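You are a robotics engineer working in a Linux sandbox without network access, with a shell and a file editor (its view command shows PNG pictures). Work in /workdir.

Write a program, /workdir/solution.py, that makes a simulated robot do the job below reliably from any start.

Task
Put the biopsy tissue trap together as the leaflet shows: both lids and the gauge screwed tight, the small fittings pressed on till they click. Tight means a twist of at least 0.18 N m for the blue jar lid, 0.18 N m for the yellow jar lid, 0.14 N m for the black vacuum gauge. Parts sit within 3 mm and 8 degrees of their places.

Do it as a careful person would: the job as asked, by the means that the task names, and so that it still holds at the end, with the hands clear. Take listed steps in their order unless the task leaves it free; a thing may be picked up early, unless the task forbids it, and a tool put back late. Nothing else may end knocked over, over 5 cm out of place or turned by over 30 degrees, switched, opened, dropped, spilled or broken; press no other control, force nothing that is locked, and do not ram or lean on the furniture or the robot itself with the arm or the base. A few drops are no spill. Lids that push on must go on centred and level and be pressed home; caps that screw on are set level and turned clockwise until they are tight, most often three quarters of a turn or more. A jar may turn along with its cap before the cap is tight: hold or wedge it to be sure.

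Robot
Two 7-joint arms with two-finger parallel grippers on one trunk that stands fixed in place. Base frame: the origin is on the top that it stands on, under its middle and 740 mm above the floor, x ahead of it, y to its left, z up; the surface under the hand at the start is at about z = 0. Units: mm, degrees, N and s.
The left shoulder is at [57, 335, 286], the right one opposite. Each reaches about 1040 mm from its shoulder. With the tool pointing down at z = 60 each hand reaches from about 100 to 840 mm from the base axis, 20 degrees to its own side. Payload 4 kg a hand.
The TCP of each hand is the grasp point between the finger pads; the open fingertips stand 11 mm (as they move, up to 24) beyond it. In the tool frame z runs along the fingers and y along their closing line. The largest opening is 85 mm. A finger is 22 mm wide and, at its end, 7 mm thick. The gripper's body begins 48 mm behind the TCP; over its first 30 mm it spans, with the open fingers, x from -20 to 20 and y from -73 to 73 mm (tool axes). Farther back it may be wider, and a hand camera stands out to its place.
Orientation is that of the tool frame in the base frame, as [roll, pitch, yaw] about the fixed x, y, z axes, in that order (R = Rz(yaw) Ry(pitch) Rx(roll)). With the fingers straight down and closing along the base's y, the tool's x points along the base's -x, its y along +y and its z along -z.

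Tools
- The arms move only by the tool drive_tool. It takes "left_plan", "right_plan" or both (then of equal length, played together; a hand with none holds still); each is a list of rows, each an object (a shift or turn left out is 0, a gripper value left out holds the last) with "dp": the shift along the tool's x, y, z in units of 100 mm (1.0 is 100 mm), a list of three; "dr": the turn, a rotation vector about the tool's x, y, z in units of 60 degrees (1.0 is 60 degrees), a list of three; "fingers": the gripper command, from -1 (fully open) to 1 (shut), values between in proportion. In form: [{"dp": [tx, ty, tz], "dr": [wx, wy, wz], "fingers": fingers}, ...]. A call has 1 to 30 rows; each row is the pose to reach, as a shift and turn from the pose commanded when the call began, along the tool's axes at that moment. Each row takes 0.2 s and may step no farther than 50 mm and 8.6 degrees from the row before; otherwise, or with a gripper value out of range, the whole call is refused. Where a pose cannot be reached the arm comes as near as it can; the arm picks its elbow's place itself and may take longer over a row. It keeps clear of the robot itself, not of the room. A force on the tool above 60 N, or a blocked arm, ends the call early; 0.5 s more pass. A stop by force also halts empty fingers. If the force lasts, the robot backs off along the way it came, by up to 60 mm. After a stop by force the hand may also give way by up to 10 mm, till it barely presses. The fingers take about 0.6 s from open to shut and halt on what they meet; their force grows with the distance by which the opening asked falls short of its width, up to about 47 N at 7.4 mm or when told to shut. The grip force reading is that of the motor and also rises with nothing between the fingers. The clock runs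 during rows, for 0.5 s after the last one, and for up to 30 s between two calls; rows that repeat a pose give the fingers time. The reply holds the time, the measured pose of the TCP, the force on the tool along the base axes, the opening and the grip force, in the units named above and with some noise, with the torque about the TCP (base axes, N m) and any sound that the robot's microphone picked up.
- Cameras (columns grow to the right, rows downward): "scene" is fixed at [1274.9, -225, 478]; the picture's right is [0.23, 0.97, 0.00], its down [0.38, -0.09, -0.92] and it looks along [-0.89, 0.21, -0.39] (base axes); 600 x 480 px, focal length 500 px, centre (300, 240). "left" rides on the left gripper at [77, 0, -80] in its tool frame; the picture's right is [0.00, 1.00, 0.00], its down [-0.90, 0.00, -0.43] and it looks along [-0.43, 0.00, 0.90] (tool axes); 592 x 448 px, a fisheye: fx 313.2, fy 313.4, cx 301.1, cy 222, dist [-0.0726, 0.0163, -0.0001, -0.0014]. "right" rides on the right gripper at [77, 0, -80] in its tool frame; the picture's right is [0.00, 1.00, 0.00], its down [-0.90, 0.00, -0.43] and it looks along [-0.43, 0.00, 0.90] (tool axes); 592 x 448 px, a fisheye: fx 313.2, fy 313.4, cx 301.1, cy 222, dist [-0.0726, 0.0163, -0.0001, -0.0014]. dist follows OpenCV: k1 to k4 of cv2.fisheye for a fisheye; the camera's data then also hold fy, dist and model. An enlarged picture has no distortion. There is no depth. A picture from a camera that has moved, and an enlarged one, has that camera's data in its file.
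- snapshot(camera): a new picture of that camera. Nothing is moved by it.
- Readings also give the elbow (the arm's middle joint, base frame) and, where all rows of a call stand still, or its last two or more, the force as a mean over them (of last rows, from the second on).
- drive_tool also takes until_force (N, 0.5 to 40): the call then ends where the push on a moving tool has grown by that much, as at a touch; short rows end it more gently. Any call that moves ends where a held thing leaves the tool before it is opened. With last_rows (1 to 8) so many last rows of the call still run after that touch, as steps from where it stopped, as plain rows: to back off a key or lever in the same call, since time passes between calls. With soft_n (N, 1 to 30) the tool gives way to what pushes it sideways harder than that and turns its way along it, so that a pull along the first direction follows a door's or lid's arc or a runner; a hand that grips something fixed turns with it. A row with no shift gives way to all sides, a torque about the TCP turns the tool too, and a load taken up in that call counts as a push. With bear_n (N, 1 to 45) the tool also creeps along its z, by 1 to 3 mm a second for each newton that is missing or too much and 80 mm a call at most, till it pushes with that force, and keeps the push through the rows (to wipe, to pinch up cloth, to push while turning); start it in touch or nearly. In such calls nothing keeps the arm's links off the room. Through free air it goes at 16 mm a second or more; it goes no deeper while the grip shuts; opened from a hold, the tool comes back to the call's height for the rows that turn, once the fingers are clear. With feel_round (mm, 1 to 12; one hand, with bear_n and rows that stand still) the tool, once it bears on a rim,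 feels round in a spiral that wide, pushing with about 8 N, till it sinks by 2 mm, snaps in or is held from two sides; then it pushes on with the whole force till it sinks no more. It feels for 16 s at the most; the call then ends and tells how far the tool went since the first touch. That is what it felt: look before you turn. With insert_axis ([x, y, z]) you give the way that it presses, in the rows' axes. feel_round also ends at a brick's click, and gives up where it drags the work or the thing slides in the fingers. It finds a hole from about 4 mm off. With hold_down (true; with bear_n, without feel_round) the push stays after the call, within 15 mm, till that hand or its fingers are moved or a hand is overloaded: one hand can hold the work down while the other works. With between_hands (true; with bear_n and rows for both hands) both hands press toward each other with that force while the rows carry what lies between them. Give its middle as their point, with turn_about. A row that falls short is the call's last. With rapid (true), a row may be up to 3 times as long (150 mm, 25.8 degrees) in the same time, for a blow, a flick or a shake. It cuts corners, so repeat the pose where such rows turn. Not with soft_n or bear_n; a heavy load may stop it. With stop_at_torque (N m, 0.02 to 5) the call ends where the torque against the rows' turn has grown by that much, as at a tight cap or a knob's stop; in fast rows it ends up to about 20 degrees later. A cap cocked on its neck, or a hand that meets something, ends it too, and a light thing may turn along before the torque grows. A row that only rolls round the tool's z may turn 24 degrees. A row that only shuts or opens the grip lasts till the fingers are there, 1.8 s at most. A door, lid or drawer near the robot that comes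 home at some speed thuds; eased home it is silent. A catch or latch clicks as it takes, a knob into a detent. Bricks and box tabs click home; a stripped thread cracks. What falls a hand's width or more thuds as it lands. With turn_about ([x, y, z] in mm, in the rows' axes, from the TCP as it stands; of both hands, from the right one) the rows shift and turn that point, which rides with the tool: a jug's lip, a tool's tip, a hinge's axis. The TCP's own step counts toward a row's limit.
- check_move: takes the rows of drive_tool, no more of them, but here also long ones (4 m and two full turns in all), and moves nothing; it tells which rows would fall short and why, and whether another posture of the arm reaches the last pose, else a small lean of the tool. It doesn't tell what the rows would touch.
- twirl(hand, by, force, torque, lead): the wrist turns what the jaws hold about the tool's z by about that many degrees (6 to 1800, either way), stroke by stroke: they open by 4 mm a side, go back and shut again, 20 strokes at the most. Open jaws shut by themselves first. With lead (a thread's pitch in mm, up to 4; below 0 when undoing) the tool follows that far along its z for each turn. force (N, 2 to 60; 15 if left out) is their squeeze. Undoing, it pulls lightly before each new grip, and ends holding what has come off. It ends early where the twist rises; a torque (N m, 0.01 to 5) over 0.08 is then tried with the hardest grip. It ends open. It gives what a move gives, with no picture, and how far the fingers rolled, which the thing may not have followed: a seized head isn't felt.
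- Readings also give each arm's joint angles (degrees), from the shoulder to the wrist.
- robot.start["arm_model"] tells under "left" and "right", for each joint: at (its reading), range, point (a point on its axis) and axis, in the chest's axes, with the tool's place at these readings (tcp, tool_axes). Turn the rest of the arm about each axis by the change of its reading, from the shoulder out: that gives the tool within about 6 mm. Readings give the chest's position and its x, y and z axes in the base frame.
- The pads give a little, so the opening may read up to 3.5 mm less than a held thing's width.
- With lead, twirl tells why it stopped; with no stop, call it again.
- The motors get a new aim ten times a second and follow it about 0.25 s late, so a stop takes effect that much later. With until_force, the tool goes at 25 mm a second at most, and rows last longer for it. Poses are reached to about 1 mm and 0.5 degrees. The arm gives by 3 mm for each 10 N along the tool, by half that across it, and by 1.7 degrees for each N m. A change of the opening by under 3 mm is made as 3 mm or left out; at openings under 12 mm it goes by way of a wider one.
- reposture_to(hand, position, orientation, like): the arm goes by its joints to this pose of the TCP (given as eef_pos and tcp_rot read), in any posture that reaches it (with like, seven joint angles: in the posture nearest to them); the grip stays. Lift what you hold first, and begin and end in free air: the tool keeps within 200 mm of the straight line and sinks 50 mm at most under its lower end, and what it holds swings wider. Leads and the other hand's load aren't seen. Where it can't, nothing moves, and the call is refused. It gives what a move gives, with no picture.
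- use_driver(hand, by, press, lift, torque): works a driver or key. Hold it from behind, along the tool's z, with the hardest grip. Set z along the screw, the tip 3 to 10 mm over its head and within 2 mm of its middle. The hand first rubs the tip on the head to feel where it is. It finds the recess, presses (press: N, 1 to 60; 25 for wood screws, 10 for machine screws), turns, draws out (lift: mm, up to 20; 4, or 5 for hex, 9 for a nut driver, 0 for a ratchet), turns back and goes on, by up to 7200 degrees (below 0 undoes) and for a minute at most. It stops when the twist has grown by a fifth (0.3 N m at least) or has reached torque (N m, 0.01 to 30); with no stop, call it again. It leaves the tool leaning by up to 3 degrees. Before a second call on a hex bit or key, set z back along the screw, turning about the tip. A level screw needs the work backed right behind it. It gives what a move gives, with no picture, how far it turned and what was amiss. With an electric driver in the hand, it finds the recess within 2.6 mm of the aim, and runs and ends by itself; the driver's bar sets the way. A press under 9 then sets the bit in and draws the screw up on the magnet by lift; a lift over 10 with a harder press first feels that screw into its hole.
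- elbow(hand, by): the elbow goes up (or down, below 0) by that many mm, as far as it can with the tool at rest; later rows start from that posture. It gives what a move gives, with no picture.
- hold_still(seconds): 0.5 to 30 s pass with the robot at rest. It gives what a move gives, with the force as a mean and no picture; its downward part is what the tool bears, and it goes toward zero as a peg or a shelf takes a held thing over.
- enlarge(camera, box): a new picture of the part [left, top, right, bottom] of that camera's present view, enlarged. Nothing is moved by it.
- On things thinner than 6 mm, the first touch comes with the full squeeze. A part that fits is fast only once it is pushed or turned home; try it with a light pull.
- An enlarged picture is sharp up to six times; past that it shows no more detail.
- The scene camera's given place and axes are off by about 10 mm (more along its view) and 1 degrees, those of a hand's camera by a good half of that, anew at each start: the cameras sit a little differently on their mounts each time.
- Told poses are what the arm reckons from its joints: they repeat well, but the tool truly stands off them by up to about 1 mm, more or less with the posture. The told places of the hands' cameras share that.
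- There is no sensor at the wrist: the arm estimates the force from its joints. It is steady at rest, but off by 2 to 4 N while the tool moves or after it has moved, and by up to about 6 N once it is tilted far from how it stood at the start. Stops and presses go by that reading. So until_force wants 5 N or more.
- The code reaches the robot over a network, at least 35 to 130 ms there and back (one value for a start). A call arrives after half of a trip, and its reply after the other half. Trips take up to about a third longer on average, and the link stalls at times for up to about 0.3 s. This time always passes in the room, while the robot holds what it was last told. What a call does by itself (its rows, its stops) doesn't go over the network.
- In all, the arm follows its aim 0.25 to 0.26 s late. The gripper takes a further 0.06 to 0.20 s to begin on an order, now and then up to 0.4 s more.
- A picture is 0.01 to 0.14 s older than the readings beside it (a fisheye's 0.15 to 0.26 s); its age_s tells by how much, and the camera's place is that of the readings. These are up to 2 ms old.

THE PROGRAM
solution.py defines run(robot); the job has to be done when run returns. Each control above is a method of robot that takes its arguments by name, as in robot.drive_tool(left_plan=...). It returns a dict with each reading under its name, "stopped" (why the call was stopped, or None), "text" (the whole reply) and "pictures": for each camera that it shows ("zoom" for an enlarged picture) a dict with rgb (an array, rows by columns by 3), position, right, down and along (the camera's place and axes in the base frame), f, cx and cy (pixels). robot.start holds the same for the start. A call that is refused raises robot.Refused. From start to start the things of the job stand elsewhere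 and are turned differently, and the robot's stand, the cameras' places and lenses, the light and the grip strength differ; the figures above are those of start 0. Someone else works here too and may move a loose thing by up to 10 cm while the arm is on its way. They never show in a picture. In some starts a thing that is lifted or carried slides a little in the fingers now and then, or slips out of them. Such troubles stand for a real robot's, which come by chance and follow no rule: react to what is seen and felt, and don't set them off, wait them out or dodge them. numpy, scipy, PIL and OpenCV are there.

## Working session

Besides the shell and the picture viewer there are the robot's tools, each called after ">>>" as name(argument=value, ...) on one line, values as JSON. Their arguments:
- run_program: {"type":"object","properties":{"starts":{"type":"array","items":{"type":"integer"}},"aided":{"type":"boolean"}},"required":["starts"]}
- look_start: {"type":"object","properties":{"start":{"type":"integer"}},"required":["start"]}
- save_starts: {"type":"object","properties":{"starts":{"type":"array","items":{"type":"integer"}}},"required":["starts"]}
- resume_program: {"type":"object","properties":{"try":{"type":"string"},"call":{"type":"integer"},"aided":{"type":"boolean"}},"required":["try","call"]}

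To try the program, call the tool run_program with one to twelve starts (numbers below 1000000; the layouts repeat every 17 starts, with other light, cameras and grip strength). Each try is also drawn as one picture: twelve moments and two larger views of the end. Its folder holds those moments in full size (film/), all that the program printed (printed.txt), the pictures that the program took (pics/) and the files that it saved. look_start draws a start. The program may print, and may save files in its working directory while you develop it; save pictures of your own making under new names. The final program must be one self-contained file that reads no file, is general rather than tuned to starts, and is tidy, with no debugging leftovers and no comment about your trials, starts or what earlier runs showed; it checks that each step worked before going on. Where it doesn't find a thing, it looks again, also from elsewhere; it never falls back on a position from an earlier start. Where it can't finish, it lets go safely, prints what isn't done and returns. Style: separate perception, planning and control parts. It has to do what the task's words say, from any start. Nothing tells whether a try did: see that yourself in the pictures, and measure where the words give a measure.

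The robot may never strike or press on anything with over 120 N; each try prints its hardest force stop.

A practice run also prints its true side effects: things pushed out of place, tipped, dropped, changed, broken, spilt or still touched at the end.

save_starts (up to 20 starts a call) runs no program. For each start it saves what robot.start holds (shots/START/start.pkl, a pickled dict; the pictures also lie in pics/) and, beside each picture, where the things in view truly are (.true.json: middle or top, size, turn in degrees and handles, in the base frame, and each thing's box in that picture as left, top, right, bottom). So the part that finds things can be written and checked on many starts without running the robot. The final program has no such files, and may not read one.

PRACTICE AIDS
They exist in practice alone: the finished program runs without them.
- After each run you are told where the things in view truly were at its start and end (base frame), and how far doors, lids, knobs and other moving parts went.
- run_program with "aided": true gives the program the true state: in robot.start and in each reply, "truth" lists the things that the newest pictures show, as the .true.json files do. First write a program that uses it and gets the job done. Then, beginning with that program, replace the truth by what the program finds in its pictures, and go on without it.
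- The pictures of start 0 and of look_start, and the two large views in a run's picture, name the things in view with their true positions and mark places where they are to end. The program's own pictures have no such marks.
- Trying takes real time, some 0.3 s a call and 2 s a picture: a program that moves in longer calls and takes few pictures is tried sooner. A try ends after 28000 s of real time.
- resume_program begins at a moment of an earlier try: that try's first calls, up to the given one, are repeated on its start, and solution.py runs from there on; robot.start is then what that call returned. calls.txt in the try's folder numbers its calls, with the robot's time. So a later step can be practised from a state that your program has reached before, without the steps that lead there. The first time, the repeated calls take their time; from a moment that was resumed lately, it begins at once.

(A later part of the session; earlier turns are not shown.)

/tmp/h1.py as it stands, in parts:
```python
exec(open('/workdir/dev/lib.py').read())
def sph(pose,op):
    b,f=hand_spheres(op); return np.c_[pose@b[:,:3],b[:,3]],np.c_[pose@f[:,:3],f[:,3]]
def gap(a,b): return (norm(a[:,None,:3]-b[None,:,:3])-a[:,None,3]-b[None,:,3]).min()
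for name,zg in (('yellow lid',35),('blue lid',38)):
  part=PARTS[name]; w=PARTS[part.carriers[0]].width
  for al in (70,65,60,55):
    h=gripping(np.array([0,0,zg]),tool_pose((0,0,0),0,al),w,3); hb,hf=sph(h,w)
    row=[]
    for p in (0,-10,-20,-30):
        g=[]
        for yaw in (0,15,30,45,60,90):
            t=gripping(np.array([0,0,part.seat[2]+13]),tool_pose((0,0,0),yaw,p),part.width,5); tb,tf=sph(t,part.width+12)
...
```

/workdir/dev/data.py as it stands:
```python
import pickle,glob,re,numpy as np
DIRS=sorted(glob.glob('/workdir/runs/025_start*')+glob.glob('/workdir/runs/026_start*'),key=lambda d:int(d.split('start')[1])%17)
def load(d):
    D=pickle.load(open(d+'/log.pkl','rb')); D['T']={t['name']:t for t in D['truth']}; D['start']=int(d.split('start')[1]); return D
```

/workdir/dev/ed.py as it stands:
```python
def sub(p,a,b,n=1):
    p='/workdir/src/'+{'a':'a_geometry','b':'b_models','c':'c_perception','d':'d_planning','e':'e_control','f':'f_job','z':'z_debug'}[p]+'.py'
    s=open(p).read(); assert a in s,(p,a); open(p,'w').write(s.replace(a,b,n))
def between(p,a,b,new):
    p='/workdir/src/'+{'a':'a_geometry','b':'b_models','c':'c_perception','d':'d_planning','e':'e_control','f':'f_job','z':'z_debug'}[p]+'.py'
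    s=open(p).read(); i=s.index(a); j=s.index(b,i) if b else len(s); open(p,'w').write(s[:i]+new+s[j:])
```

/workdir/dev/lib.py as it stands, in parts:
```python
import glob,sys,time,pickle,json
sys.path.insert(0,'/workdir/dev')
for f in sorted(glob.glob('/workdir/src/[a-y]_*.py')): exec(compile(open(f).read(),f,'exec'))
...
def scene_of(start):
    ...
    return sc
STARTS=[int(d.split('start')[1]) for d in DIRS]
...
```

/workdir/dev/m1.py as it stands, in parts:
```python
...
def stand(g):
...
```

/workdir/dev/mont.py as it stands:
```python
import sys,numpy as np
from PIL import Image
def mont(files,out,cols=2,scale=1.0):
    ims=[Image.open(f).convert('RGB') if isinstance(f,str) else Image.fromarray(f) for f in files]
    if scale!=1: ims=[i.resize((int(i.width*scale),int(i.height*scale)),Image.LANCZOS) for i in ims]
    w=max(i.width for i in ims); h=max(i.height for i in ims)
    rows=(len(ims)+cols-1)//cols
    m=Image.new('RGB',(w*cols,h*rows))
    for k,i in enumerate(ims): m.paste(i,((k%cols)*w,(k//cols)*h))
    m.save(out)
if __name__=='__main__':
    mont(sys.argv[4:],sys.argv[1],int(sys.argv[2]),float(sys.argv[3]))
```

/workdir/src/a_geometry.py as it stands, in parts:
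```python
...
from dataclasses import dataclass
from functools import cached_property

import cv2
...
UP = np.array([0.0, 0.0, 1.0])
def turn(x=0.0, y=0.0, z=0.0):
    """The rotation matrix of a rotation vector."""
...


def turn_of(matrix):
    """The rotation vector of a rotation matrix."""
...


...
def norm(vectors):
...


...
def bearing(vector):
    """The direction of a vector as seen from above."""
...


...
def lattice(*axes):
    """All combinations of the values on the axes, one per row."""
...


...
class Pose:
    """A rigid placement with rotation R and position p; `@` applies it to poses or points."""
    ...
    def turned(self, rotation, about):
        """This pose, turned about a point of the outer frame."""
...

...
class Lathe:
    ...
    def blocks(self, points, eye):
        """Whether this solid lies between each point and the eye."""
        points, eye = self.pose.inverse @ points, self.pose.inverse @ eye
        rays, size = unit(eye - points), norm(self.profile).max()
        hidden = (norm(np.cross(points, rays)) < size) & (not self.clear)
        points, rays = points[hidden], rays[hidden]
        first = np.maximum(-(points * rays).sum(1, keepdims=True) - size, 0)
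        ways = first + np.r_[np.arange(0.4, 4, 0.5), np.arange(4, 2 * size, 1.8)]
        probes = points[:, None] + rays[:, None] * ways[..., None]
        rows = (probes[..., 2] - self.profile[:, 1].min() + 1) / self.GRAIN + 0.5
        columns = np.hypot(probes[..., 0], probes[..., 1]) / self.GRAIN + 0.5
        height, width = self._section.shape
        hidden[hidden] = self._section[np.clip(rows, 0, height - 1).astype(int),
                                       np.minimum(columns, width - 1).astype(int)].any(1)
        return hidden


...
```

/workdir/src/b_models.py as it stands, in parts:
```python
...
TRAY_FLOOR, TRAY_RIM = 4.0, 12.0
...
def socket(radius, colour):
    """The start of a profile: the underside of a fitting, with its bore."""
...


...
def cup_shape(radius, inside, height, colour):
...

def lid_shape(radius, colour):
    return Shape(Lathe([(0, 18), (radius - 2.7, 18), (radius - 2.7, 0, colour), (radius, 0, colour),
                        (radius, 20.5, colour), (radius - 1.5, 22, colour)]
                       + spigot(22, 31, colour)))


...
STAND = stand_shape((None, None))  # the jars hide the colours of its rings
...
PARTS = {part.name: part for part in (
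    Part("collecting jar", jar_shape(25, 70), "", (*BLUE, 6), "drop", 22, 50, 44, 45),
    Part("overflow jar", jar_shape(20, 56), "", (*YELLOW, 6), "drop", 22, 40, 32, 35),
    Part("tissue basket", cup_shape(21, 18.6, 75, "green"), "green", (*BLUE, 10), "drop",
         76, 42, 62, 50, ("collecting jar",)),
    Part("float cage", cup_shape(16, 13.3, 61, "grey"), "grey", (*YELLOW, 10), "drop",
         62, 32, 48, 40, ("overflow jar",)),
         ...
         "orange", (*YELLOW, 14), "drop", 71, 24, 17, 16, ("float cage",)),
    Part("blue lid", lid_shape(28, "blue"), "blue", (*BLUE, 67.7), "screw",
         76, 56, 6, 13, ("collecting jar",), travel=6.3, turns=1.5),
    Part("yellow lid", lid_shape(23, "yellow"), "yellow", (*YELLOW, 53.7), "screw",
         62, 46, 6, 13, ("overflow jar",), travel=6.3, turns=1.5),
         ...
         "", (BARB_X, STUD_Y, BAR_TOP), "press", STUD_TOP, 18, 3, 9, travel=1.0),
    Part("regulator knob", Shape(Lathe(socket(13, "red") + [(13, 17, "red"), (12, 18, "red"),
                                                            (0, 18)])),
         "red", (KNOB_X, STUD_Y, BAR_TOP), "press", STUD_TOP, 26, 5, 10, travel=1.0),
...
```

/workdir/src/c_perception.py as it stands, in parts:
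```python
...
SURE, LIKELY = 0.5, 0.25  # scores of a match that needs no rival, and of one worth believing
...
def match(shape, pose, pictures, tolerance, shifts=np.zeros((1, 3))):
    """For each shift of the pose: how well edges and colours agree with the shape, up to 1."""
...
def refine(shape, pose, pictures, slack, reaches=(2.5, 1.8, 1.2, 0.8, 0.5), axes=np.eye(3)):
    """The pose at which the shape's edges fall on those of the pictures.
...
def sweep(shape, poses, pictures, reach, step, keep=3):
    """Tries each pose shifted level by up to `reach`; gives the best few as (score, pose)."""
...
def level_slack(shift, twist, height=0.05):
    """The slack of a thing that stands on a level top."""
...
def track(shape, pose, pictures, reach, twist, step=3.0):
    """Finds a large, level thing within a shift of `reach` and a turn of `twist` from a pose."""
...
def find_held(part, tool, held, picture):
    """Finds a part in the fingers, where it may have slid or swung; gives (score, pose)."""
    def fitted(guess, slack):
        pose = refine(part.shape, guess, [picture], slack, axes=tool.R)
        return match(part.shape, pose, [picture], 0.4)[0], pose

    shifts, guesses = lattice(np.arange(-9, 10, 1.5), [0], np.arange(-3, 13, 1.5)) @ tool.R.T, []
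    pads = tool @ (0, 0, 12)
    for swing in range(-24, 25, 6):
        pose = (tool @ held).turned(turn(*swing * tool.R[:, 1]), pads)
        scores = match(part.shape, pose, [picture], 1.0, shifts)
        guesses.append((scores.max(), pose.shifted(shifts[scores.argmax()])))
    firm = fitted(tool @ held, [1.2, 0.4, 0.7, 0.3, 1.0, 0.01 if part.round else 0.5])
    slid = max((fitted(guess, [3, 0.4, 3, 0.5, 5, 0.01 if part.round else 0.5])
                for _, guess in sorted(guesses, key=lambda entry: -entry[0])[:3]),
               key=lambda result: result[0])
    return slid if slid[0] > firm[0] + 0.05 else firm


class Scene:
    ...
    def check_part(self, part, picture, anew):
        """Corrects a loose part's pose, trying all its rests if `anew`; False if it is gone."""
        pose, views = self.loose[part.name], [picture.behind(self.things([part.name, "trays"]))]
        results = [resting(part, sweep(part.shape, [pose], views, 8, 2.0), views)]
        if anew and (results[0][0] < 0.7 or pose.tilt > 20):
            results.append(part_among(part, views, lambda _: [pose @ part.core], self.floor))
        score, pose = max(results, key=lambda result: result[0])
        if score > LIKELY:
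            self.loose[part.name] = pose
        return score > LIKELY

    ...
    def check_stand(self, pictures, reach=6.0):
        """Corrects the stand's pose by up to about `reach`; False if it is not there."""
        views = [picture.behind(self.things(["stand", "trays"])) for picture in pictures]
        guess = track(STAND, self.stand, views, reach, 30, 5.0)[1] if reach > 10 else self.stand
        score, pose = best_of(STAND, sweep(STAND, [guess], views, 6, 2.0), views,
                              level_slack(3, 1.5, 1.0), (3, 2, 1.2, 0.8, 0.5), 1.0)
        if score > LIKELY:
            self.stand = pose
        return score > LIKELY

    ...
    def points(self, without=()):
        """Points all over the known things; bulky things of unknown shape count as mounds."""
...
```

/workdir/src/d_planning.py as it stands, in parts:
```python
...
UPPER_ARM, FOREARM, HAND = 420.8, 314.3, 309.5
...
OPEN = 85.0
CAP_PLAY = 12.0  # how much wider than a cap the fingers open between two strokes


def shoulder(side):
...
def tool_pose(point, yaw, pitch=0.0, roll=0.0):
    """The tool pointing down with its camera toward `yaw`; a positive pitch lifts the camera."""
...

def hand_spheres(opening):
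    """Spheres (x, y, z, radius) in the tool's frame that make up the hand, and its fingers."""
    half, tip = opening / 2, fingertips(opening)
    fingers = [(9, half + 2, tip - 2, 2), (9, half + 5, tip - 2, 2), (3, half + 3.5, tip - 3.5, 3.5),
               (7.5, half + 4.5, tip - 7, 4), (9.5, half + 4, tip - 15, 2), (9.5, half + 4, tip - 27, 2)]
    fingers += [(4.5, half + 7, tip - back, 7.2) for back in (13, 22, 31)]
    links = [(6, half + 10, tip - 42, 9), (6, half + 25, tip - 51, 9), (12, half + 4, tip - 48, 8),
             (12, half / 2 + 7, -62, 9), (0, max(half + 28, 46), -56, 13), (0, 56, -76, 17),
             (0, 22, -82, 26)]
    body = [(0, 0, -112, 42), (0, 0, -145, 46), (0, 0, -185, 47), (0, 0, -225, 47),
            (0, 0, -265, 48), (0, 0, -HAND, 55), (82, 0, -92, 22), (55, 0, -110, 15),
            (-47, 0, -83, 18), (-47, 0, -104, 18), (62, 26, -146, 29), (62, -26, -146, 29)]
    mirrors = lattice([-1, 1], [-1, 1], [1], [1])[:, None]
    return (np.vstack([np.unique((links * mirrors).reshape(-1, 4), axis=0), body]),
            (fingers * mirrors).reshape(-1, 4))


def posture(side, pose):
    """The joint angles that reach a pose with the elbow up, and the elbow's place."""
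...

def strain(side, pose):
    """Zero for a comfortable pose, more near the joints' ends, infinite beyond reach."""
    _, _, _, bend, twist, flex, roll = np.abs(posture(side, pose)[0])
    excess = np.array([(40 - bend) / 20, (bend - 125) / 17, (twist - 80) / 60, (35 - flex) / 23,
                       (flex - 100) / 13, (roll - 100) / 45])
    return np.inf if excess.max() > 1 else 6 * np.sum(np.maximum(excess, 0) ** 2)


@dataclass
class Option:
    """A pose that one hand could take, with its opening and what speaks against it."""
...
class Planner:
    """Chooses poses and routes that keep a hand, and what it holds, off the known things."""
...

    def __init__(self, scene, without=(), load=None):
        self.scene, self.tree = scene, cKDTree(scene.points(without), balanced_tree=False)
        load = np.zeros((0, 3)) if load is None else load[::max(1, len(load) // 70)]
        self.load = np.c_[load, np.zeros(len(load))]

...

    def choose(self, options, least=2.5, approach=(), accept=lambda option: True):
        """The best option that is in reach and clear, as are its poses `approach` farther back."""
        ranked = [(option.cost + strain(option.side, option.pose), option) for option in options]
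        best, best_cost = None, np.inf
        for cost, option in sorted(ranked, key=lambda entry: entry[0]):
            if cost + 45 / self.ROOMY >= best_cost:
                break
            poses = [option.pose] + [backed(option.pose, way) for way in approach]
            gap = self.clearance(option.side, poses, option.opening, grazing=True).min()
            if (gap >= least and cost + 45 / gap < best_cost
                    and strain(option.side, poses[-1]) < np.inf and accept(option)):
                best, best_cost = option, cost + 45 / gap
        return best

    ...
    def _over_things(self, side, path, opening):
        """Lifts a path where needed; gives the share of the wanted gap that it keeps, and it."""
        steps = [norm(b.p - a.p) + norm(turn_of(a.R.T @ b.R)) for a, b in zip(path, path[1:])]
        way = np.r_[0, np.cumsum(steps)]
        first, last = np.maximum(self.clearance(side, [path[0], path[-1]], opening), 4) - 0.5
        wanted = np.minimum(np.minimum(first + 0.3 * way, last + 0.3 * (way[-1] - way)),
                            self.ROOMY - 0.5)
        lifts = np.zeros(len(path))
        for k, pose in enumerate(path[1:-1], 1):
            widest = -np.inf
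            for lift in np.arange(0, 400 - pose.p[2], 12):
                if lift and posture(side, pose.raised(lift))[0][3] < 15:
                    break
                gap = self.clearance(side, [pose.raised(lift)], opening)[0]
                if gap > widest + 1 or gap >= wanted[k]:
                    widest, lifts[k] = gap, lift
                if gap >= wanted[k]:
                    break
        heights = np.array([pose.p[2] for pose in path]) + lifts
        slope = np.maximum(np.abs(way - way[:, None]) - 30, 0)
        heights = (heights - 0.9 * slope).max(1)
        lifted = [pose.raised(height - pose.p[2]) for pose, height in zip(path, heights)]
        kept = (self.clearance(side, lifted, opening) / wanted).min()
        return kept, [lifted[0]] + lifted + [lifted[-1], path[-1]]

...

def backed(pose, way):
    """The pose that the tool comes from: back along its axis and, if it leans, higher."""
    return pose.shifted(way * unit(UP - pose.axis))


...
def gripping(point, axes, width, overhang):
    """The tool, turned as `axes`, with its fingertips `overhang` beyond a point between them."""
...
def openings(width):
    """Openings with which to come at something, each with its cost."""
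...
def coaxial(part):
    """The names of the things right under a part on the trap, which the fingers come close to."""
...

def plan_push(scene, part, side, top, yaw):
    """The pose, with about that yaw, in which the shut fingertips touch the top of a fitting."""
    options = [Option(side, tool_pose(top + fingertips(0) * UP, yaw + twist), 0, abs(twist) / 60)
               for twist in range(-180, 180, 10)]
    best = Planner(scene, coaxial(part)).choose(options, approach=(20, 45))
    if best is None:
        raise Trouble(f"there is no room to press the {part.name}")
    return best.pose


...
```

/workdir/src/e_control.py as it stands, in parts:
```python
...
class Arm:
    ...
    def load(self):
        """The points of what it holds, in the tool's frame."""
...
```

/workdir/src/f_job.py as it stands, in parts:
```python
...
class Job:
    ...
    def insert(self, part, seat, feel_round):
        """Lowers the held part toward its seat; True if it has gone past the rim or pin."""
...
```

```bash
cd /workdir && python3 /tmp/h1.py; for s in 0 28 20 2; do echo == $s; grep -E "insert .* lid|mounted .* lid|held .* lid|seat .* lid|insert regulator|TROUBLE" runs/029_start$s/log.txt | cut -c1-200; done
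```

```text
yell 70 floor 8 tip 24 ff 16 |  -6  -3   4   1   2 -16 |  13  11   5   2   2 -12 |  19  12   6   3   2  -1 |  20  13   7   4   1   4
yell 65 floor 18 tip 24 ff 14 | -18 -14  -4  -2  -6 -28 |   1   2   1  -1  -2 -20 |  16   9   2  -1  -2  -6 |  17  10   3   0  -3   2
yell 60 floor 27 tip 25 ff 12 | -30 -24 -12  -5 -10 -36 | -11  -9  -5  -4  -6 -22 |   8   6  -1  -3  -6  -6 |  14   7  -1  -3  -7   1
yell 55 floor 37 tip 25 ff 10 | -37 -28 -16 -15 -21 -26 | -23 -21 -15  -8  -9 -20 |  -4  -4  -4  -7 -10  -7 |  11   3  -4  -6 -11  -3
blue 70 floor 10 tip 27 ff 27 |  -2   1   9   8   3 -22 |  16  17  11   9   7 -17 |  26  18  12  10   6  -7 |  27  20  14  10   4   4
blue 65 floor 20 tip 27 ff 24 | -13 -10  -1   5  -4 -27 |   4   6   7   6   3 -20 |  22  14   8   6   2  -8 |  24  16  10   6   1   4
blue 60 floor 30 tip 28 ff 22 | -24 -19  -9  -4  -9 -31 |  -7  -6  -1   2  -1 -22 |  10  10   4   2  -2  -8 |  20  12   6   2  -3   7
blue 55 floor 39 tip 28 ff 20 | -29 -24 -14 -15 -20 -26 | -18 -16 -12  -5  -6 -20 |  -2  -2  -0  -2  -5  -9 |  15   8   2  -2  -6  -0
== 0
[207 381] held blue lid 0.79 foot [-0.3  0.  25.2] moved [-0.5  0.  -1. ] rot [ 0.  -0.8  0. ] err [ 1.3 -0.5  0.9] tilt 0.8/0
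[207 381] seat blue lid [-0.9 -0.9  0. ]
[210 386] insert blue lid True foot-seat [-0.5  0.1  7.9] F [1.1 0.  1.7]
[215 391] mounted blue lid 0.83 [-1.1  0.1  8.6] err [ 0.7 -1.   1.2] tilt 0.2/0
[258 481] mounted blue lid 0.83 [ 0.6 -0.2  2.8] err [0.6 0.1 0.7] tilt 0.3/0
[272 506] held yellow lid 0.79 foot [-0.7  0.1 26.6] moved [-0.2  0.1 -0.9] rot [-0.  -0.4 -0. ] err [-0.2  1.   0.8] tilt 0.6/0
[272 506] seat yellow lid [ 0.5 -0.   0. ]
[278 514] insert yellow lid False foot-seat [ 0.2  0.2 16. ] F [ 0.   0.3 -0.1]
[281 516] held yellow lid 0.77 foot [-0.5  0.3 26.2] moved [ 0.2  0.2 -0.4] rot [-0.   0.1 -0. ] err [-0.   0.7  1.8] tilt 0.4/0
[281 516] seat yellow lid [ 0.7 -0.1  0. ]
[289 543] insert yellow lid True foot-seat [2.1 0.9 9.1] F [-6.   2.4  7.6]
[294 549] mounted yellow lid 0.86 [0.9 0.7 8.3] err [0.8 0.2 1.6] tilt 0.1/0
[336 634] mounted yellow lid 0.87 [1.2 0.7 2.4] err [0.6 0.3 0.6] tilt 0.2/0
[364 688] TROUBLE the check valve slipped out of the fingers
[655 1190] TROUBLE the stand is not in its place
[660 1200] TROUBLE the stand is not in its place
[665 1209] TROUBLE the stand is not in its place
[670 1218] TROUBLE the stand is not in its place
[675 1228] TROUBLE the stand is not in its place
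[680 1237] TROUBLE the stand is not in its place
[685 1246] TROUBLE the stand is not in its place
== 28
[74 164] TROUBLE the collecting jar is not in its place
[207 358] held blue lid 0.75 foot [ 0.  -0.1 24.3] moved [ 0.1 -0.1 -1.4] rot [ 0.  -0.5  0. ] err [-0.3  0.5  1.1] tilt 0.2/0
[207 358] seat blue lid [-0.   0.2 -0. ]
[216 368] insert blue lid True foot-seat [0.1 0.2 8. ] F [ 3.3 -0.3  0.3]
[221 373] mounted blue lid 0.85 [0.4 0.1 7.7] err [-0.5  0.4  0.8] tilt 0.3/0
[263 453] mounted blue lid 0.84 [0.8 0.9 1.5] err [-0.1  0.5  0.9] tilt 0.2/0
[277 476] held yellow lid 0.79 foot [ 0.6 -0.5 26.1] moved [ 0.6 -0.5 -1.3] rot [-0.  -0.7 -0. ] err [-0.2  1.6  1.5] tilt 0.6/0
[277 476] seat yellow lid [ 0.3 -0.6  0. ]
[287 487] insert yellow lid False foot-seat [ 0.1  0.3 16.3] F [ 2.  -1.6 -1.9]
[290 489] held yellow lid 0.82 foot [ 0.9 -0.8 25.7] moved [ 0.2 -0.3 -0.5] rot [ 0. -0.  0.] err [0.4 1.9 1.5] tilt 0.6/0
[290 489] seat yellow lid [ 0.2 -0.5  0. ]
[295 512] insert yellow lid True foot-seat [-2.5  0.1  7.9] F [ 5.2 -2.   2.8]
[300 518] mounted yellow lid 0.84 [0.  1.2 7.8] err [0.4 0.4 1.7] tilt 0.2/0
[343 604] mounted yellow lid 0.86 [0.1 0.9 1.9] err [-0.6  0.4  0.8] tilt 0.2/0
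[687 1127] insert regulator knob False foot-seat [ 0.3  0.1 16.5] F [ 2.3 -0.6 -2.6]
[695 1135] insert regulator knob True foot-seat [ 0.1 -0.1  2.2] F [ 1.4 -1.2  0.2]
[712 1162] TROUBLE the silencer is not in its place
[727 1190] TROUBLE the silencer is not in its place
[742 1218] TROUBLE the silencer is not in its place
[757 1245] TROUBLE the silencer is not in its place
[772 1273] TROUBLE the silencer is not in its place
[787 1300] TROUBLE the silencer is not in its place
[802 1328] TROUBLE the silencer is not in its place
== 20
[192 336] TROUBLE the right hand fell short of its goal
[195 341] TROUBLE the blue lid is not in its place
[218 379] held blue lid 0.77 foot [ 0.2 -0.5 24.5] moved [-0.1 -0.4 -1.5] rot [-0.  -0.6 -0. ] err [0.2 0.1 1.5] tilt 0.4/0
[218 379] seat blue lid [-0.1  0.9 -0. ]
[227 389] insert blue lid True foot-seat [0.5 0.6 7.8] F [-1.3 -1.5  4.8]
[232 394] mounted blue lid 0.78 [-0.5  1.3  8.4] err [ 0.9 -0.5  1.5] tilt 0.3/0
[275 482] mounted blue lid 0.81 [-0.9 -0.2  2.4] err [-0.6  0.2  1.5] tilt 0.3/0
[288 502] held yellow lid 0.76 foot [-0.8 -0.6 27.8] moved [-0.3 -0.5 -2. ] rot [-0.1 -0.5 -0. ] err [0.1 0.6 1.7] tilt 0.3/0
[288 502] seat yellow lid [-0.5  0.8 -0. ]
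[293 508] insert yellow lid True foot-seat [-0.5 -0.1  8.1] F [-1.2 -2.4  5.1]
[298 514] mounted yellow lid 0.83 [0.  0.9 8.2] err [0.2 0.7 1.2] tilt 0.2/0
[341 599] mounted yellow lid 0.81 [-0.3 -0.5  1.9] err [-0.3 -0.   1.3] tilt 0.2/0
[403 723] TROUBLE the right hand was stopped on its way: stopped in row 18 (right hand): the arm was blocked (upper arm on something outside); the commanded pose is now the measured one
[597 1029] TROUBLE the stand is not in its place
[602 1038] TROUBLE the stand is not in its place
[607 1047] TROUBLE the stand is not in its place
[612 1056] TROUBLE the stand is not in its place
[617 1065] TROUBLE the stand is not in its place
[622 1075] TROUBLE the stand is not in its place
[627 1084] TROUBLE the stand is not in its place
== 2
[204 352] held blue lid 0.79 foot [ 0.4  0.9 24.8] moved [ 0.6  0.9 -1.5] rot [-0.  -0.8 -0. ] err [-1.6  0.1  1.4] tilt 0.9/0
[204 352] seat blue lid [ 0.1 -0.1  0. ]
[209 359] insert blue lid True foot-seat [ 0.  -0.2  7.8] F [-1.3  1.3  6. ]
[214 365] mounted blue lid 0.88 [-0.2 -0.5  8.7] err [-1.3 -0.6  1.3] tilt 0.1/0
[257 455] mounted blue lid 0.88 [-1.1  0.8  3.5] err [-0.6  0.2  1.4] tilt 0.3/0
[272 476] held yellow lid 0.86 foot [ 0.6  0.8 27. ] moved [ 0.9  0.9 -1.1] rot [ 0.  -0.5 -0. ] err [-1.2 -1.4  1.4] tilt 0.5/0
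[272 476] seat yellow lid [ 0.9 -0.   0. ]
[277 482] insert yellow lid True foot-seat [ 0.1 -0.2  8.7] F [-1.5  1.2  5.1]
[282 488] mounted yellow lid 0.89 [ 1.1 -0.3  8.7] err [-0.5 -1.   1.2] tilt 0.3/0
[325 575] mounted yellow lid 0.90 [0.2 1.1 3. ] err [-0.5  0.2  1.2] tilt 0.3/0
[580 1000] TROUBLE the hose barb slipped out of the fingers
[635 1082] insert regulator knob False foot-seat [ 0.2 -0.2 16.6] F [0.2 1.7 1.1]
[651 1107] insert regulator knob True foot-seat [-2.1 -0.8  2.3] F [-1.9 -0.8  2.2]
```

```bash
cd /workdir && cp -r src /tmp/src_backup_029 && cat > /tmp/e1.py <<'EOF'
import sys; sys.path.insert(0,'/workdir/dev')
from ed import *
sub('a',"from functools import cached_property\n","from functools import cached_property, lru_cache\nfrom itertools import groupby\n")
sub('a',"""        ways = first + np.r_[np.arange(0.4, 4, 0.5), np.arange(4, 2 * size, 1.8)]
""","""        ways = first + np.r_[np.arange(0.4, 4, 0.5), np.arange(4, 2 * size, 1.8)]
        ways = np.minimum(ways, norm(eye - points)[:, None])
""")
sub('a','cup_shape(21, 18.6','cup_shape(21, 18.6') if False else None
sub('b','cup_shape(21, 18.6','cup_shape(21.1, 18.6')
sub('b','cup_shape(16, 13.3','cup_shape(16.17, 13.3')
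sub('b','lid_shape(28, ','lid_shape(28.28, ')
sub('b','lid_shape(23, ','lid_shape(23.27, ')
sub('b','(radius - 2.7, 18), (radius - 2.7, 0, colour)','(radius - 3, 18), (radius - 3, 0, colour)')
sub('b','''socket(13, "red") + [(13, 17, "red"), (12, 18, "red"),
                                                            (0, 18)])),''','''socket(13.18, "red") + [
        (13.18, 17, "red"), (12.18, 18, "red"), (0, 18)])),''')
sub('c',"[1.2, 0.4, 0.7, 0.3, 1.0, 0.01 if part.round else 0.5])","[1.2, 0.4, 0.45, 0.3, 1.0, 0.01 if part.round else 0.5])")
sub('c',"""    return slid if slid[0] > firm[0] + 0.05 else firm
""","""    rise = (slid[1] @ part.core - firm[1] @ part.core)[2]
    return slid if slid[0] > firm[0] + 0.08 and rise < 1.0 else firm
""")
between('c',"        guess = track(STAND, self.stand, views, reach","        if score > LIKELY:\n            self.stand","""        guess = reach > 10 and track(STAND, self.stand, views, reach, 30, 5.0)[1] or self.stand
        pose = refine(STAND, sweep(STAND, [guess], views, 6, 2.0)[0][1], views,
                      level_slack(3, 1.5, 1.0), (3, 2, 1.2, 0.8, 0.5))
        score = match(STAND, pose, views, 1.0)[0]
""")
sub('d',"CAP_PLAY = 12.0  # how much wider than a cap the fingers open between two strokes\n",
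"CAP_PLAY = 12.0  # how much wider than a cap the fingers open between two strokes\nWINDING = 30.0   # the length of a stroke beside the hand that holds the jar\n")
sub('d',"def hand_spheres(opening):","@lru_cache\ndef hand_spheres(opening):")
between('d',"def strain(","@dataclass",'''def arm_spheres(side, pose, opening):
    """Spheres in the base frame that make up a whole arm; those of the fingers come last."""
    elbow, wrist = posture(side, pose)[1], pose.p - HAND * pose.axis
    links = np.r_[np.linspace(shoulder(side), elbow, 7)[3:], np.linspace(elbow, wrist, 6)[1:-1]]
    hand = np.vstack(hand_spheres(opening))
    return np.r_[np.c_[links, np.full(len(links), 50.0)], np.c_[pose @ hand[:, :3], hand[:, 3]]]


def strain(side, pose):
    """Zero for a comfortable pose, more near the joints' ends, infinite beyond reach."""
    swing, _, _, bend, twist, flex, roll = posture(side, pose)[0]
    excess = np.array([(swing - 35) / 60, (40 - bend) / 20, (bend - 125) / 17, (35 - flex) / 23,
                       (flex - 100) / 13, (abs(twist) - 80) / 60, (abs(roll) - 100) / 45])
    return np.inf if excess.max() > 1 else 6 * np.sum(np.maximum(excess, 0) ** 2)


''')
between('d',"    def __init__(self, scene, without=(), load=None):","    def choose(",'''    def __init__(self, scene, without=(), load=None, hold=None):
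        """`load` has the points of a held part; `hold` is the option that the other hand keeps."""
        self.scene, self.tree = scene, cKDTree(scene.points(without), balanced_tree=False)
        self.load = np.zeros((0, 3)) if load is None else load[::max(1, len(load) // 70)]
        self.other_arm = hold and arm_spheres(hold.side, hold.pose, hold.width)

    def clearance(self, side, poses, opening, grazing=False):
        """Per pose, the smallest gap; when `grazing`, the fingers may come near the table."""
        spheres = np.array([np.r_[arm_spheres(side, pose, opening),
                                  np.pad(pose @ self.load, ((0, 0), (0, 1)))] for pose in poses])
        centres, radii = spheres[..., :3], spheres[0, :, 3]
        gaps = np.empty(centres.shape[:2])
        for group in (radii < 10, radii >= 10):
            gaps[:, group] = self.tree.query(
                centres[:, group], distance_upper_bound=radii[group].max() + self.ROOMY)[0]
        if self.other_arm is not None:
            apart = norm(centres[:, :, None] - self.other_arm[:, :3]) - self.other_arm[:, 3]
            gaps = np.minimum(gaps, apart.min(2))
        counted = slice(-len(hand_spheres(opening)[1]) - len(self.load) if grazing else None)
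        gaps[:, counted] = np.minimum(gaps[:, counted], centres[:, counted, 2] - TRAY_FLOOR)
        return np.minimum((gaps - radii).min(1), self.ROOMY)

''')
sub('d','''        steps = [norm(b.p - a.p) + norm(turn_of(a.R.T @ b.R)) for a, b in zip(path, path[1:])]
        way = np.r_[0, np.cumsum(steps)]
''','''        way = progress(path, 1.0)
''')
sub('d','''def backed(pose, way):''','''def progress(path, lever):
    """How far along a path each of its poses lies; a degree of turn counts as `lever` mm."""
    return np.cumsum([norm(b.p - a.p) + lever * norm(turn_of(a.R.T @ b.R))
                      for a, b in zip(path[:1] + path, path)])


def legs(path):
    """Cuts a path into legs within which the elbow cannot sink far."""
    numbered = zip(progress(path, 8.0) // 480, path)
    return [[pose for _, pose in leg] for _, leg in groupby(numbered, key=lambda entry: entry[0])]


def backed(pose, way):''')
sub('d','''def plan_push(''','''def plan_winding(scene, part, hold):
    """Where the free hand starts a stroke on a lid whose jar is held; None if there is no way.

    It leans away from the holding hand, with its camera on the far side.
    """
    point = scene.stand @ scene.mounted[part.name].p * [1, 1, 0] + (part.seat[2] + 13) * UP
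    side, opening, options = -hold.side, part.width + CAP_PLAY, []
    planner = Planner(scene, coaxial(part), hold=hold)
    for twist, pitch in lattice([0, -8, 8], [-20, -25, -30, -35]):
        axes = tool_pose(point, bearing(hold.pose.axis) + WINDING / 2 + twist, pitch)
        options.append(Option(side, gripping(point, axes, part.width, 5), opening, -pitch / 15))

    def can_turn(option):
        poses = [option.pose.turned(turn(z=-angle), point) for angle in (WINDING / 2, WINDING)]
        return (strain(side, poses[-1]) < np.inf
                and planner.clearance(side, poses, opening).min() >= 5)

    best = planner.choose(options, 5, approach=(20, 45), accept=can_turn)
    return best and best.pose


def plan_hold(scene, part):
    """How a hand can hold the jar under a lid from the side; None if there is no way."""
    axis = scene.stand @ scene.mounted[part.name].p * [1, 1, 0]
    width, options = PARTS[part.carriers[0]].width, []
    for yaw, pitch, height in lattice(np.arange(0, 360, 5), [70, 65],
                                      np.arange(35, part.seat[2] - 18, 6.5)):
        tool = gripping(axis + height * UP, tool_pose(axis, yaw, pitch), width, 4)
        options += [Option(side, tool, opening, cost + height / 10, width=width)
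                    for side in (LEFT, RIGHT) for opening, cost in openings(part.width)[:2]]
    return Planner(scene).choose(options, 4, approach=(20, 45, 70),
                                 accept=lambda hold: plan_winding(scene, part, hold))


def plan_push(''')
EOF
python3 /tmp/e1.py && cat > /tmp/h2.py <<'EOF'
import sys; sys.path.insert(0,'/workdir/dev')
from lib import *
for st in STARTS[int(sys.argv[1])::2]:
    sc=scene_of(st); out=[]
    for part in list(PARTS.values())[:7]:
        del sc.loose[part.name]; sc.mounted[part.name]=Pose(p=part.seat)
        if part.joint=='screw':
            t0=time.time(); h=plan_hold(sc,part)
            if h is None: out.append(f'{part.name} NONE {time.time()-t0:.0f}s'); continue
            w=plan_winding(sc,part,h)
            c1=Planner(sc).clearance(h.side,[h.pose],h.opening,True)[0]
            c2=Planner(sc,coaxial(part),hold=h).clearance(-h.side,[w.turned(turn(z=-a),sc.stand@part.seat) for a in (0,15,30)],part.width+12)
            out.append(f"{part.name[:4]} {'LR'[h.side<0]} yaw {bearing(h.pose.axis):.0f} p{180-h.pose.tilt:.0f} z{h.pose.p[2]:.0f} op{h.opening-part.width:.0f} c{c1:.0f} s{strain(h.side,h.pose):.1f} T p{180-w.tilt:.0f} c{c2.min():.0f} s{strain(-h.side,w):.1f} roll {posture(-h.side,w)[0][4:].round()} {time.time()-t0:.0f}s")
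    print(st,sc.stand.p[:2].round(),f'{bearing(sc.stand.R[:,0]):.0f}',' | '.join(out),flush=True)
EOF
(python3 /tmp/h2.py 0 > /tmp/h2a.txt & python3 /tmp/h2.py 1 > /tmp/h2b.txt; wait); cat /tmp/h2a.txt /tmp/h2b.txt; python3 -c "
import pickle;d=pickle.load(open('/workdir/runs/029_start2/state_07.pkl','rb'))['start']['arm_model'];print([j['range'] for j in d['left']['joints']] if 'joints' in d['left'] else d['left'])"
```

```text
0 [411.  15.] 124 blue lid NONE 0s | yellow lid NONE 0s
2 [436.  35.] -55 blue lid NONE 0s | yell L yaw -140 p65 z43 op20 c9 s5.1 T p35 c6 s7.5 roll [-126.   17.  -33.] 0s
21 [468.  57.] 14 blue R yaw -55 p65 z49 op20 c13 s7.2 T p20 c8 s0.0 roll [ 4. 72.  8.] 0s | yell R yaw 115 p65 z43 op20 c7 s5.2 T p25 c5 s3.1 roll [-59.  19. -84.] 0s
23 [476.  70.] 136 blue R yaw 135 p65 z49 op20 c12 s4.7 T p35 c10 s8.5 roll [131.  16.  30.] 0s | yell R yaw -40 p65 z43 op20 c9 s8.5 T p25 c5 s0.0 roll [-1. 79. -1.] 0s
25 [441.  47.] -104 blue R yaw -50 p65 z55 op20 c11 s5.3 T p30 c5 s0.0 roll [ 5. 94.  8.] 0s | yellow lid NONE 0s
27 [437.  33.] 70 blue lid NONE 0s | yell R yaw -40 p65 z43 op20 c5 s8.4 T p25 c5 s0.0 roll [-0. 78. -1.] 0s
29 [450.  49.] 84 blue lid NONE 0s | yellow lid NONE 0s
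31 [426.  25.] 136 blue L yaw -140 p65 z49 op20 c11 s5.9 T p20 c12 s7.9 roll [ -27.   15. -134.] 0s | yellow lid NONE 0s
18 [421.  12.] 126 blue L yaw -150 p65 z49 op20 c11 s5.4 T p20 c8 s8.9 roll [ -29.   13. -134.] 0s | yellow lid NONE 0s
20 [488.  53.] -131 blue L yaw -130 p65 z42 op20 c12 s4.4 T p30 c14 s4.8 roll [ -47.   16. -113.] 0s | yell R yaw 135 p65 z43 op20 c11 s5.1 T p35 c6 s7.7 roll [130.  18.  29.] 0s
22 [490.  30.] 43 blue R yaw -55 p65 z42 op20 c11 s8.0 T p20 c13 s0.1 roll [ 3. 79.  6.] 0s | yell R yaw -45 p65 z43 op20 c10 s5.4 T p25 c5 s0.0 roll [ 3. 88.  6.] 0s
24 [441.  40.] -33 blue R yaw -50 p65 z55 op20 c12 s6.9 T p30 c5 s0.0 roll [ 3. 86.  6.] 0s | yell L yaw -135 p65 z43 op20 c11 s5.5 T p25 c7 s4.9 roll [ -39.   16. -119.] 0s
26 [436.  17.] 72 blue lid NONE 0s | yell R yaw -55 p65 z43 op20 c7 s7.3 T p20 c8 s0.0 roll [ 1. 72.  3.] 0s
28 [355. -42.] 63 blue lid NONE 0s | yellow lid NONE 0s
30 [430.  60.] 60 blue lid NONE 0s | yellow lid NONE 0s
{'at': [-35.3, 32.6, -77.13, 81.07, 31.69, 90.71, 140.93], 'range': [[-175.0, 175.0], [-126.0, 126.0], [-175.0, 175.0], [2.0, 145.0], [-175.0, 175.0], [-117.0, 117.0], [-175.0, 175.0]], 'point': [[60.0, 330.0, -128.3], [56.9, 334.4, 0.0], [145.7, 405.1, 177.3], [234.7, 466.4, 357.9], [393.0, 330.8, 363.8], [475.1, 263.8, 365.1], [475.0, 263.8, 197.6]], 'axis': [[0.0, 0.0, -1.0], [-0.5779, 0.8161, 0.0], [0.4397, 0.3113, 0.8425], [0.5416, 0.6564, -0.5252], [0.776, -0.6306, 0.0122], [0.6306, 0.7761, 0.0001], [-0.0001, 0.0003, -1.0]], 'slides': [False, False, False, False, False, False, False], 'tcp': [475.0, 263.8, 55.6], 'tool_axes': [[-1.0, 0.0004, 0.0001], [0.0004, 1.0, 0.0003], [-0.0001, 0.0003, -1.0]]}
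```

```bash
cd /workdir && cat > /tmp/h3.py <<'EOF'
import sys; sys.path.insert(0,'/workdir/dev')
from lib import *
for st in STARTS:
    sc=scene_of(st); out=[]
    for part in list(PARTS.values())[:7]:
        del sc.loose[part.name]; sc.mounted[part.name]=Pose(p=part.seat)
        if part.joint=='screw':
            axis=sc.stand@part.seat*[1,1,0]; w=PARTS[part.carriers[0]].width; P=Planner(sc); z=35 if w==40 else 48
            rows=[]
            for pitch in (70,65):
              s=''
              for yaw in range(-180,180,10):
                t=gripping(axis+z*UP,tool_pose(axis,yaw,pitch),w,4); ch='.'
                ok=[side for side in (LEFT,RIGHT) if P.clearance(side,[t]+[backed(t,k) for k in (20,45,70)],part.width+13,True).min()>=3]
                if ok:
                    g=[side for side in ok if strain(side,t)<np.inf]
                    ch='o' if not g else 'B' if len(g)==2 else 'LR'[g[0]<0]
                s+=ch
              rows.append(s)
            print(f'{st:2d} {part.name[:4]}',*rows,axis[:2].round())
print('        '+''.join(f'{y:<9d}' for y in range(-180,180,90)))
axis=np.array([450,30,0.])
for yaw in range(-180,180,20): print(yaw,[posture(s,gripping(axis+35*UP,tool_pose(axis,yaw,65),40,4))[0].round() for s in (LEFT,RIGHT)])
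EOF
python3 /tmp/h3.py
```

```text
 0 blue ..oLoo.......................ooooooo ooLLoo.......................ooooooo [410. -37.]
 0 yell ...oo...o..o........................ ...ooo..oooo...o.................... [363.  33.]
18 blue o.oLoo......................oooooooo ooLLoo......................oooooooo [421. -40.]
18 yell ...oo...o........................... ...ooo..ooooo..o.................... [372.  28.]
 2 blue ....oooo............oooo............ ..oooooo...........ooooo............ [436.  87.]
 2 yell .....................oo...oooooRRooo ooooL................ooo..oooooRRooo [485.  18.]
20 blue oooooLLoooo.ooRR..................oo oooooLLooooooRRR...............o.ooo [538.  65.]
20 yell .............oo...............oRoo.. .............Roo..o........ooooRRo.. [483.   2.]
21 blue .........ooooR..ooooo......oooo..... .........oooRRRoooooo.....ooooo..... [420.  76.]
21 yell ooooLooooooo................oo...ooo ooooLooooooo................ooR..ooo [501.  96.]
22 blue ............Rooooo.........o..ooRo.. ............Roooooo.......ooooooRR.. [439.  23.]
22 yell ooooLooooooo...................oo... ooooLoooooooooR................Roo.o [500.  81.]
23 blue oo.oLLo...................oooooRoooo ooooLLo..................LoooooRRooo [485.  19.]
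23 yell ....oo...o........ooo............... ....ooo..ooooRRoooooo............... [425.  78.]
24 blue ....oooooooooo..ooo................. ....oooooooooRRooooo................ [422.  88.]
24 yell ooooLLoo...........................o ooooLLo..................L..ooRRoooo [493.  42.]
25 blue oooooooooooooR.oooo..............ooo oooLoooooooooRRRooo..............ooo [480.  80.]
25 yell ................oo........oo........ ................ooo......LooooooRRoo [460.  -1.]
26 blue ...............oo............oo.oooo ...............ooo...........ooooooo [394. -14.]
26 yell ...ooooooo........................oo o.oooooooooooRoooo................oo [420.  66.]
27 blue ...............oo............oo.oooo ...............ooo...........ooooooo [394.   4.]
27 yell ...oooooo...o.....................o. o.ooooooooooo.Rooo...............Roo [423.  83.]
28 blue .............................o..oooo .............................ooooooo [309. -66.]
28 yell ..ooooooo...o....................oo. .oooooooooooo....................ooo [347.   9.]
29 blue oo..............oo..........oooo..oo oo..............ooo.........ooooooRo [416.  10.]
29 yell o...ooooo...o......................o oo..ooooooooo...ooo................o [425.  94.]
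30 blue ...............o............oo.oooR. ...............oo..........oooooooo. [383.  39.]
30 yell ..oooooo..o......................o.. .oooooooooo.....................RRoo [425. 111.]
31 blue oo.LLoo.....................oooooooo oooLLoo.....................oooooooo [435. -26.]
31 yell ....oo.............................. ....ooo..oooo..o.................... [375.  33.]
        -180     -90      0        90       
-180 [array([ 24.,  99.,   0.,   0., -34., 139., 143.]), array([ 28.,  98.,   0.,   0., -38., 137., 137.])]
-160 [array([ 17.,  85.,   0.,  32., -37., 117., 144.]), array([ 35.,  98.,   0.,   0., -23., 144., 155.])]
-140 [array([ 10.,  75.,   0.,  61., -44.,  96., 147.]), array([ 42.,  98.,   0.,   0.,  -3., 147., 177.])]
-120 [array([  5.,  67.,   0.,  84., -56.,  80., 154.]), array([  49.,   98.,    0.,    0.,   18.,  145., -160.])]
-100 [array([  1.,  62.,   0., 105., -76.,  68., 167.]), array([  56.,   98.,    0.,    0.,   35.,  139., -142.])]
-80 [array([   1.,   62.,    0.,  124., -104.,   66., -174.]), array([  63.,   99.,    0.,    0.,   46.,  130., -128.])]
-60 [array([  10.,   66.,    0.,  140., -136.,   83., -160.]), array([  69.,   79.,    0.,   48.,   46.,  101., -141.])]
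-40 [array([  34.,   73.,    0.,  148., -174.,  106., -176.]), array([  74.,   70.,    0.,   75.,   57.,   82., -148.])]
-20 [array([ 61.,  68.,   0., 143., 144.,  90., 160.]), array([  77.,   64.,    0.,   98.,   76.,   68., -161.])]
0 [array([ 73.,  62.,   0., 128., 112.,  69., 169.]), array([  76.,   61.,    0.,  118.,  104.,   65., -179.])]
20 [array([  75.,   62.,    0.,  110.,   82.,   66., -171.]), array([ 67.,  64.,   0., 134., 137.,  78., 167.])]
40 [array([  72.,   66.,    0.,   89.,   60.,   76., -156.]), array([ 46.,  67.,   0., 142., 174.,  94., 177.])]
60 [array([  67.,   73.,    0.,   66.,   47.,   92., -148.]), array([  23.,   65.,    0.,  137., -147.,   83., -167.])]
80 [array([  60.,   82.,    0.,   40.,   38.,  111., -145.]), array([  11.,   61.,    0.,  123., -113.,   67., -175.])]
100 [array([  53.,   99.,    0.,    0.,   37.,  137., -139.]), array([  9.,  63.,   0., 104., -83.,  66., 165.])]
120 [array([  46.,   98.,    0.,    0.,   22.,  144., -156.]), array([ 11.,  68.,   0.,  82., -61.,  78., 151.])]
140 [array([  38.,   98.,    0.,    0.,    3.,  147., -177.]), array([ 15.,  76.,   0.,  56., -48.,  95., 143.])]
160 [array([ 31.,  98.,   0.,   0., -18., 145., 161.]), array([ 21.,  91.,   0.,  18., -44., 120., 134.])]
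```

```bash
cd /workdir && cat > /tmp/h4.py <<'EOF'
exec(open('/workdir/dev/lib.py').read())
def sph(pose,op):
    b,f=hand_spheres(op); s=np.vstack([b,f]); return np.c_[pose@s[:,:3],s[:,3]]
def gap(a,b): return (norm(a[:,None,:3]-b[None,:,:3])-a[:,None,3]-b[None,:,3]).min()
part=PARTS['yellow lid']
h=sph(gripping(np.array([0,0,35]),tool_pose((0,0,0),0,65),40,4),40)
print('     ',' '.join(f'{y:3d}' for y in range(0,181,15)))
for p in (-50,-40,-30,-20,0,20,30,40,50,60,70):
    print(f'{p:4d} ',' '.join(f"{gap(h,sph(gripping(np.array([0,0,53.7+13]),tool_pose((0,0,0),y,p),46,5),58)):3.0f}" for y in range(0,181,15)))
EOF
python3 /tmp/h4.py
```

```text
        0  15  30  45  60  75  90 105 120 135 150 165 180
 -50   11   8   4  -0  -4  -8  -2  -2  -4 -15 -35 -63 -47
 -40   13   9   4   0  -4  -6   1   2  -7 -20 -29 -38 -51
 -30   14  10   2  -0  -3  -4   2  -7 -23 -26 -34 -36 -42
 -20   14   8   1  -1  -2  -3  -6 -22 -36 -21 -22 -27 -26
   0  -19 -14  -4  -2  -6 -20 -29 -20  -6  -2   0 -12 -19
  20  -26 -23 -22 -21 -36 -22  -6  -3  -2  -1   1   6   4
  30  -42 -36 -34 -26 -23  -7   2  -4  -3  -0   2  10  14
  40  -44 -38 -29 -20  -7   2   1  -6  -4   0   4   9  13
  50  -47 -63 -35 -15  -4  -2  -2  -8  -4  -0   4   8  11
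  60  -52 -54 -29 -23 -11  -6  -6  -9  -5  -1   3   7  10
  70  -100 -49 -41 -30 -21  -8  -9 -10  -5  -2   2   6   9
```

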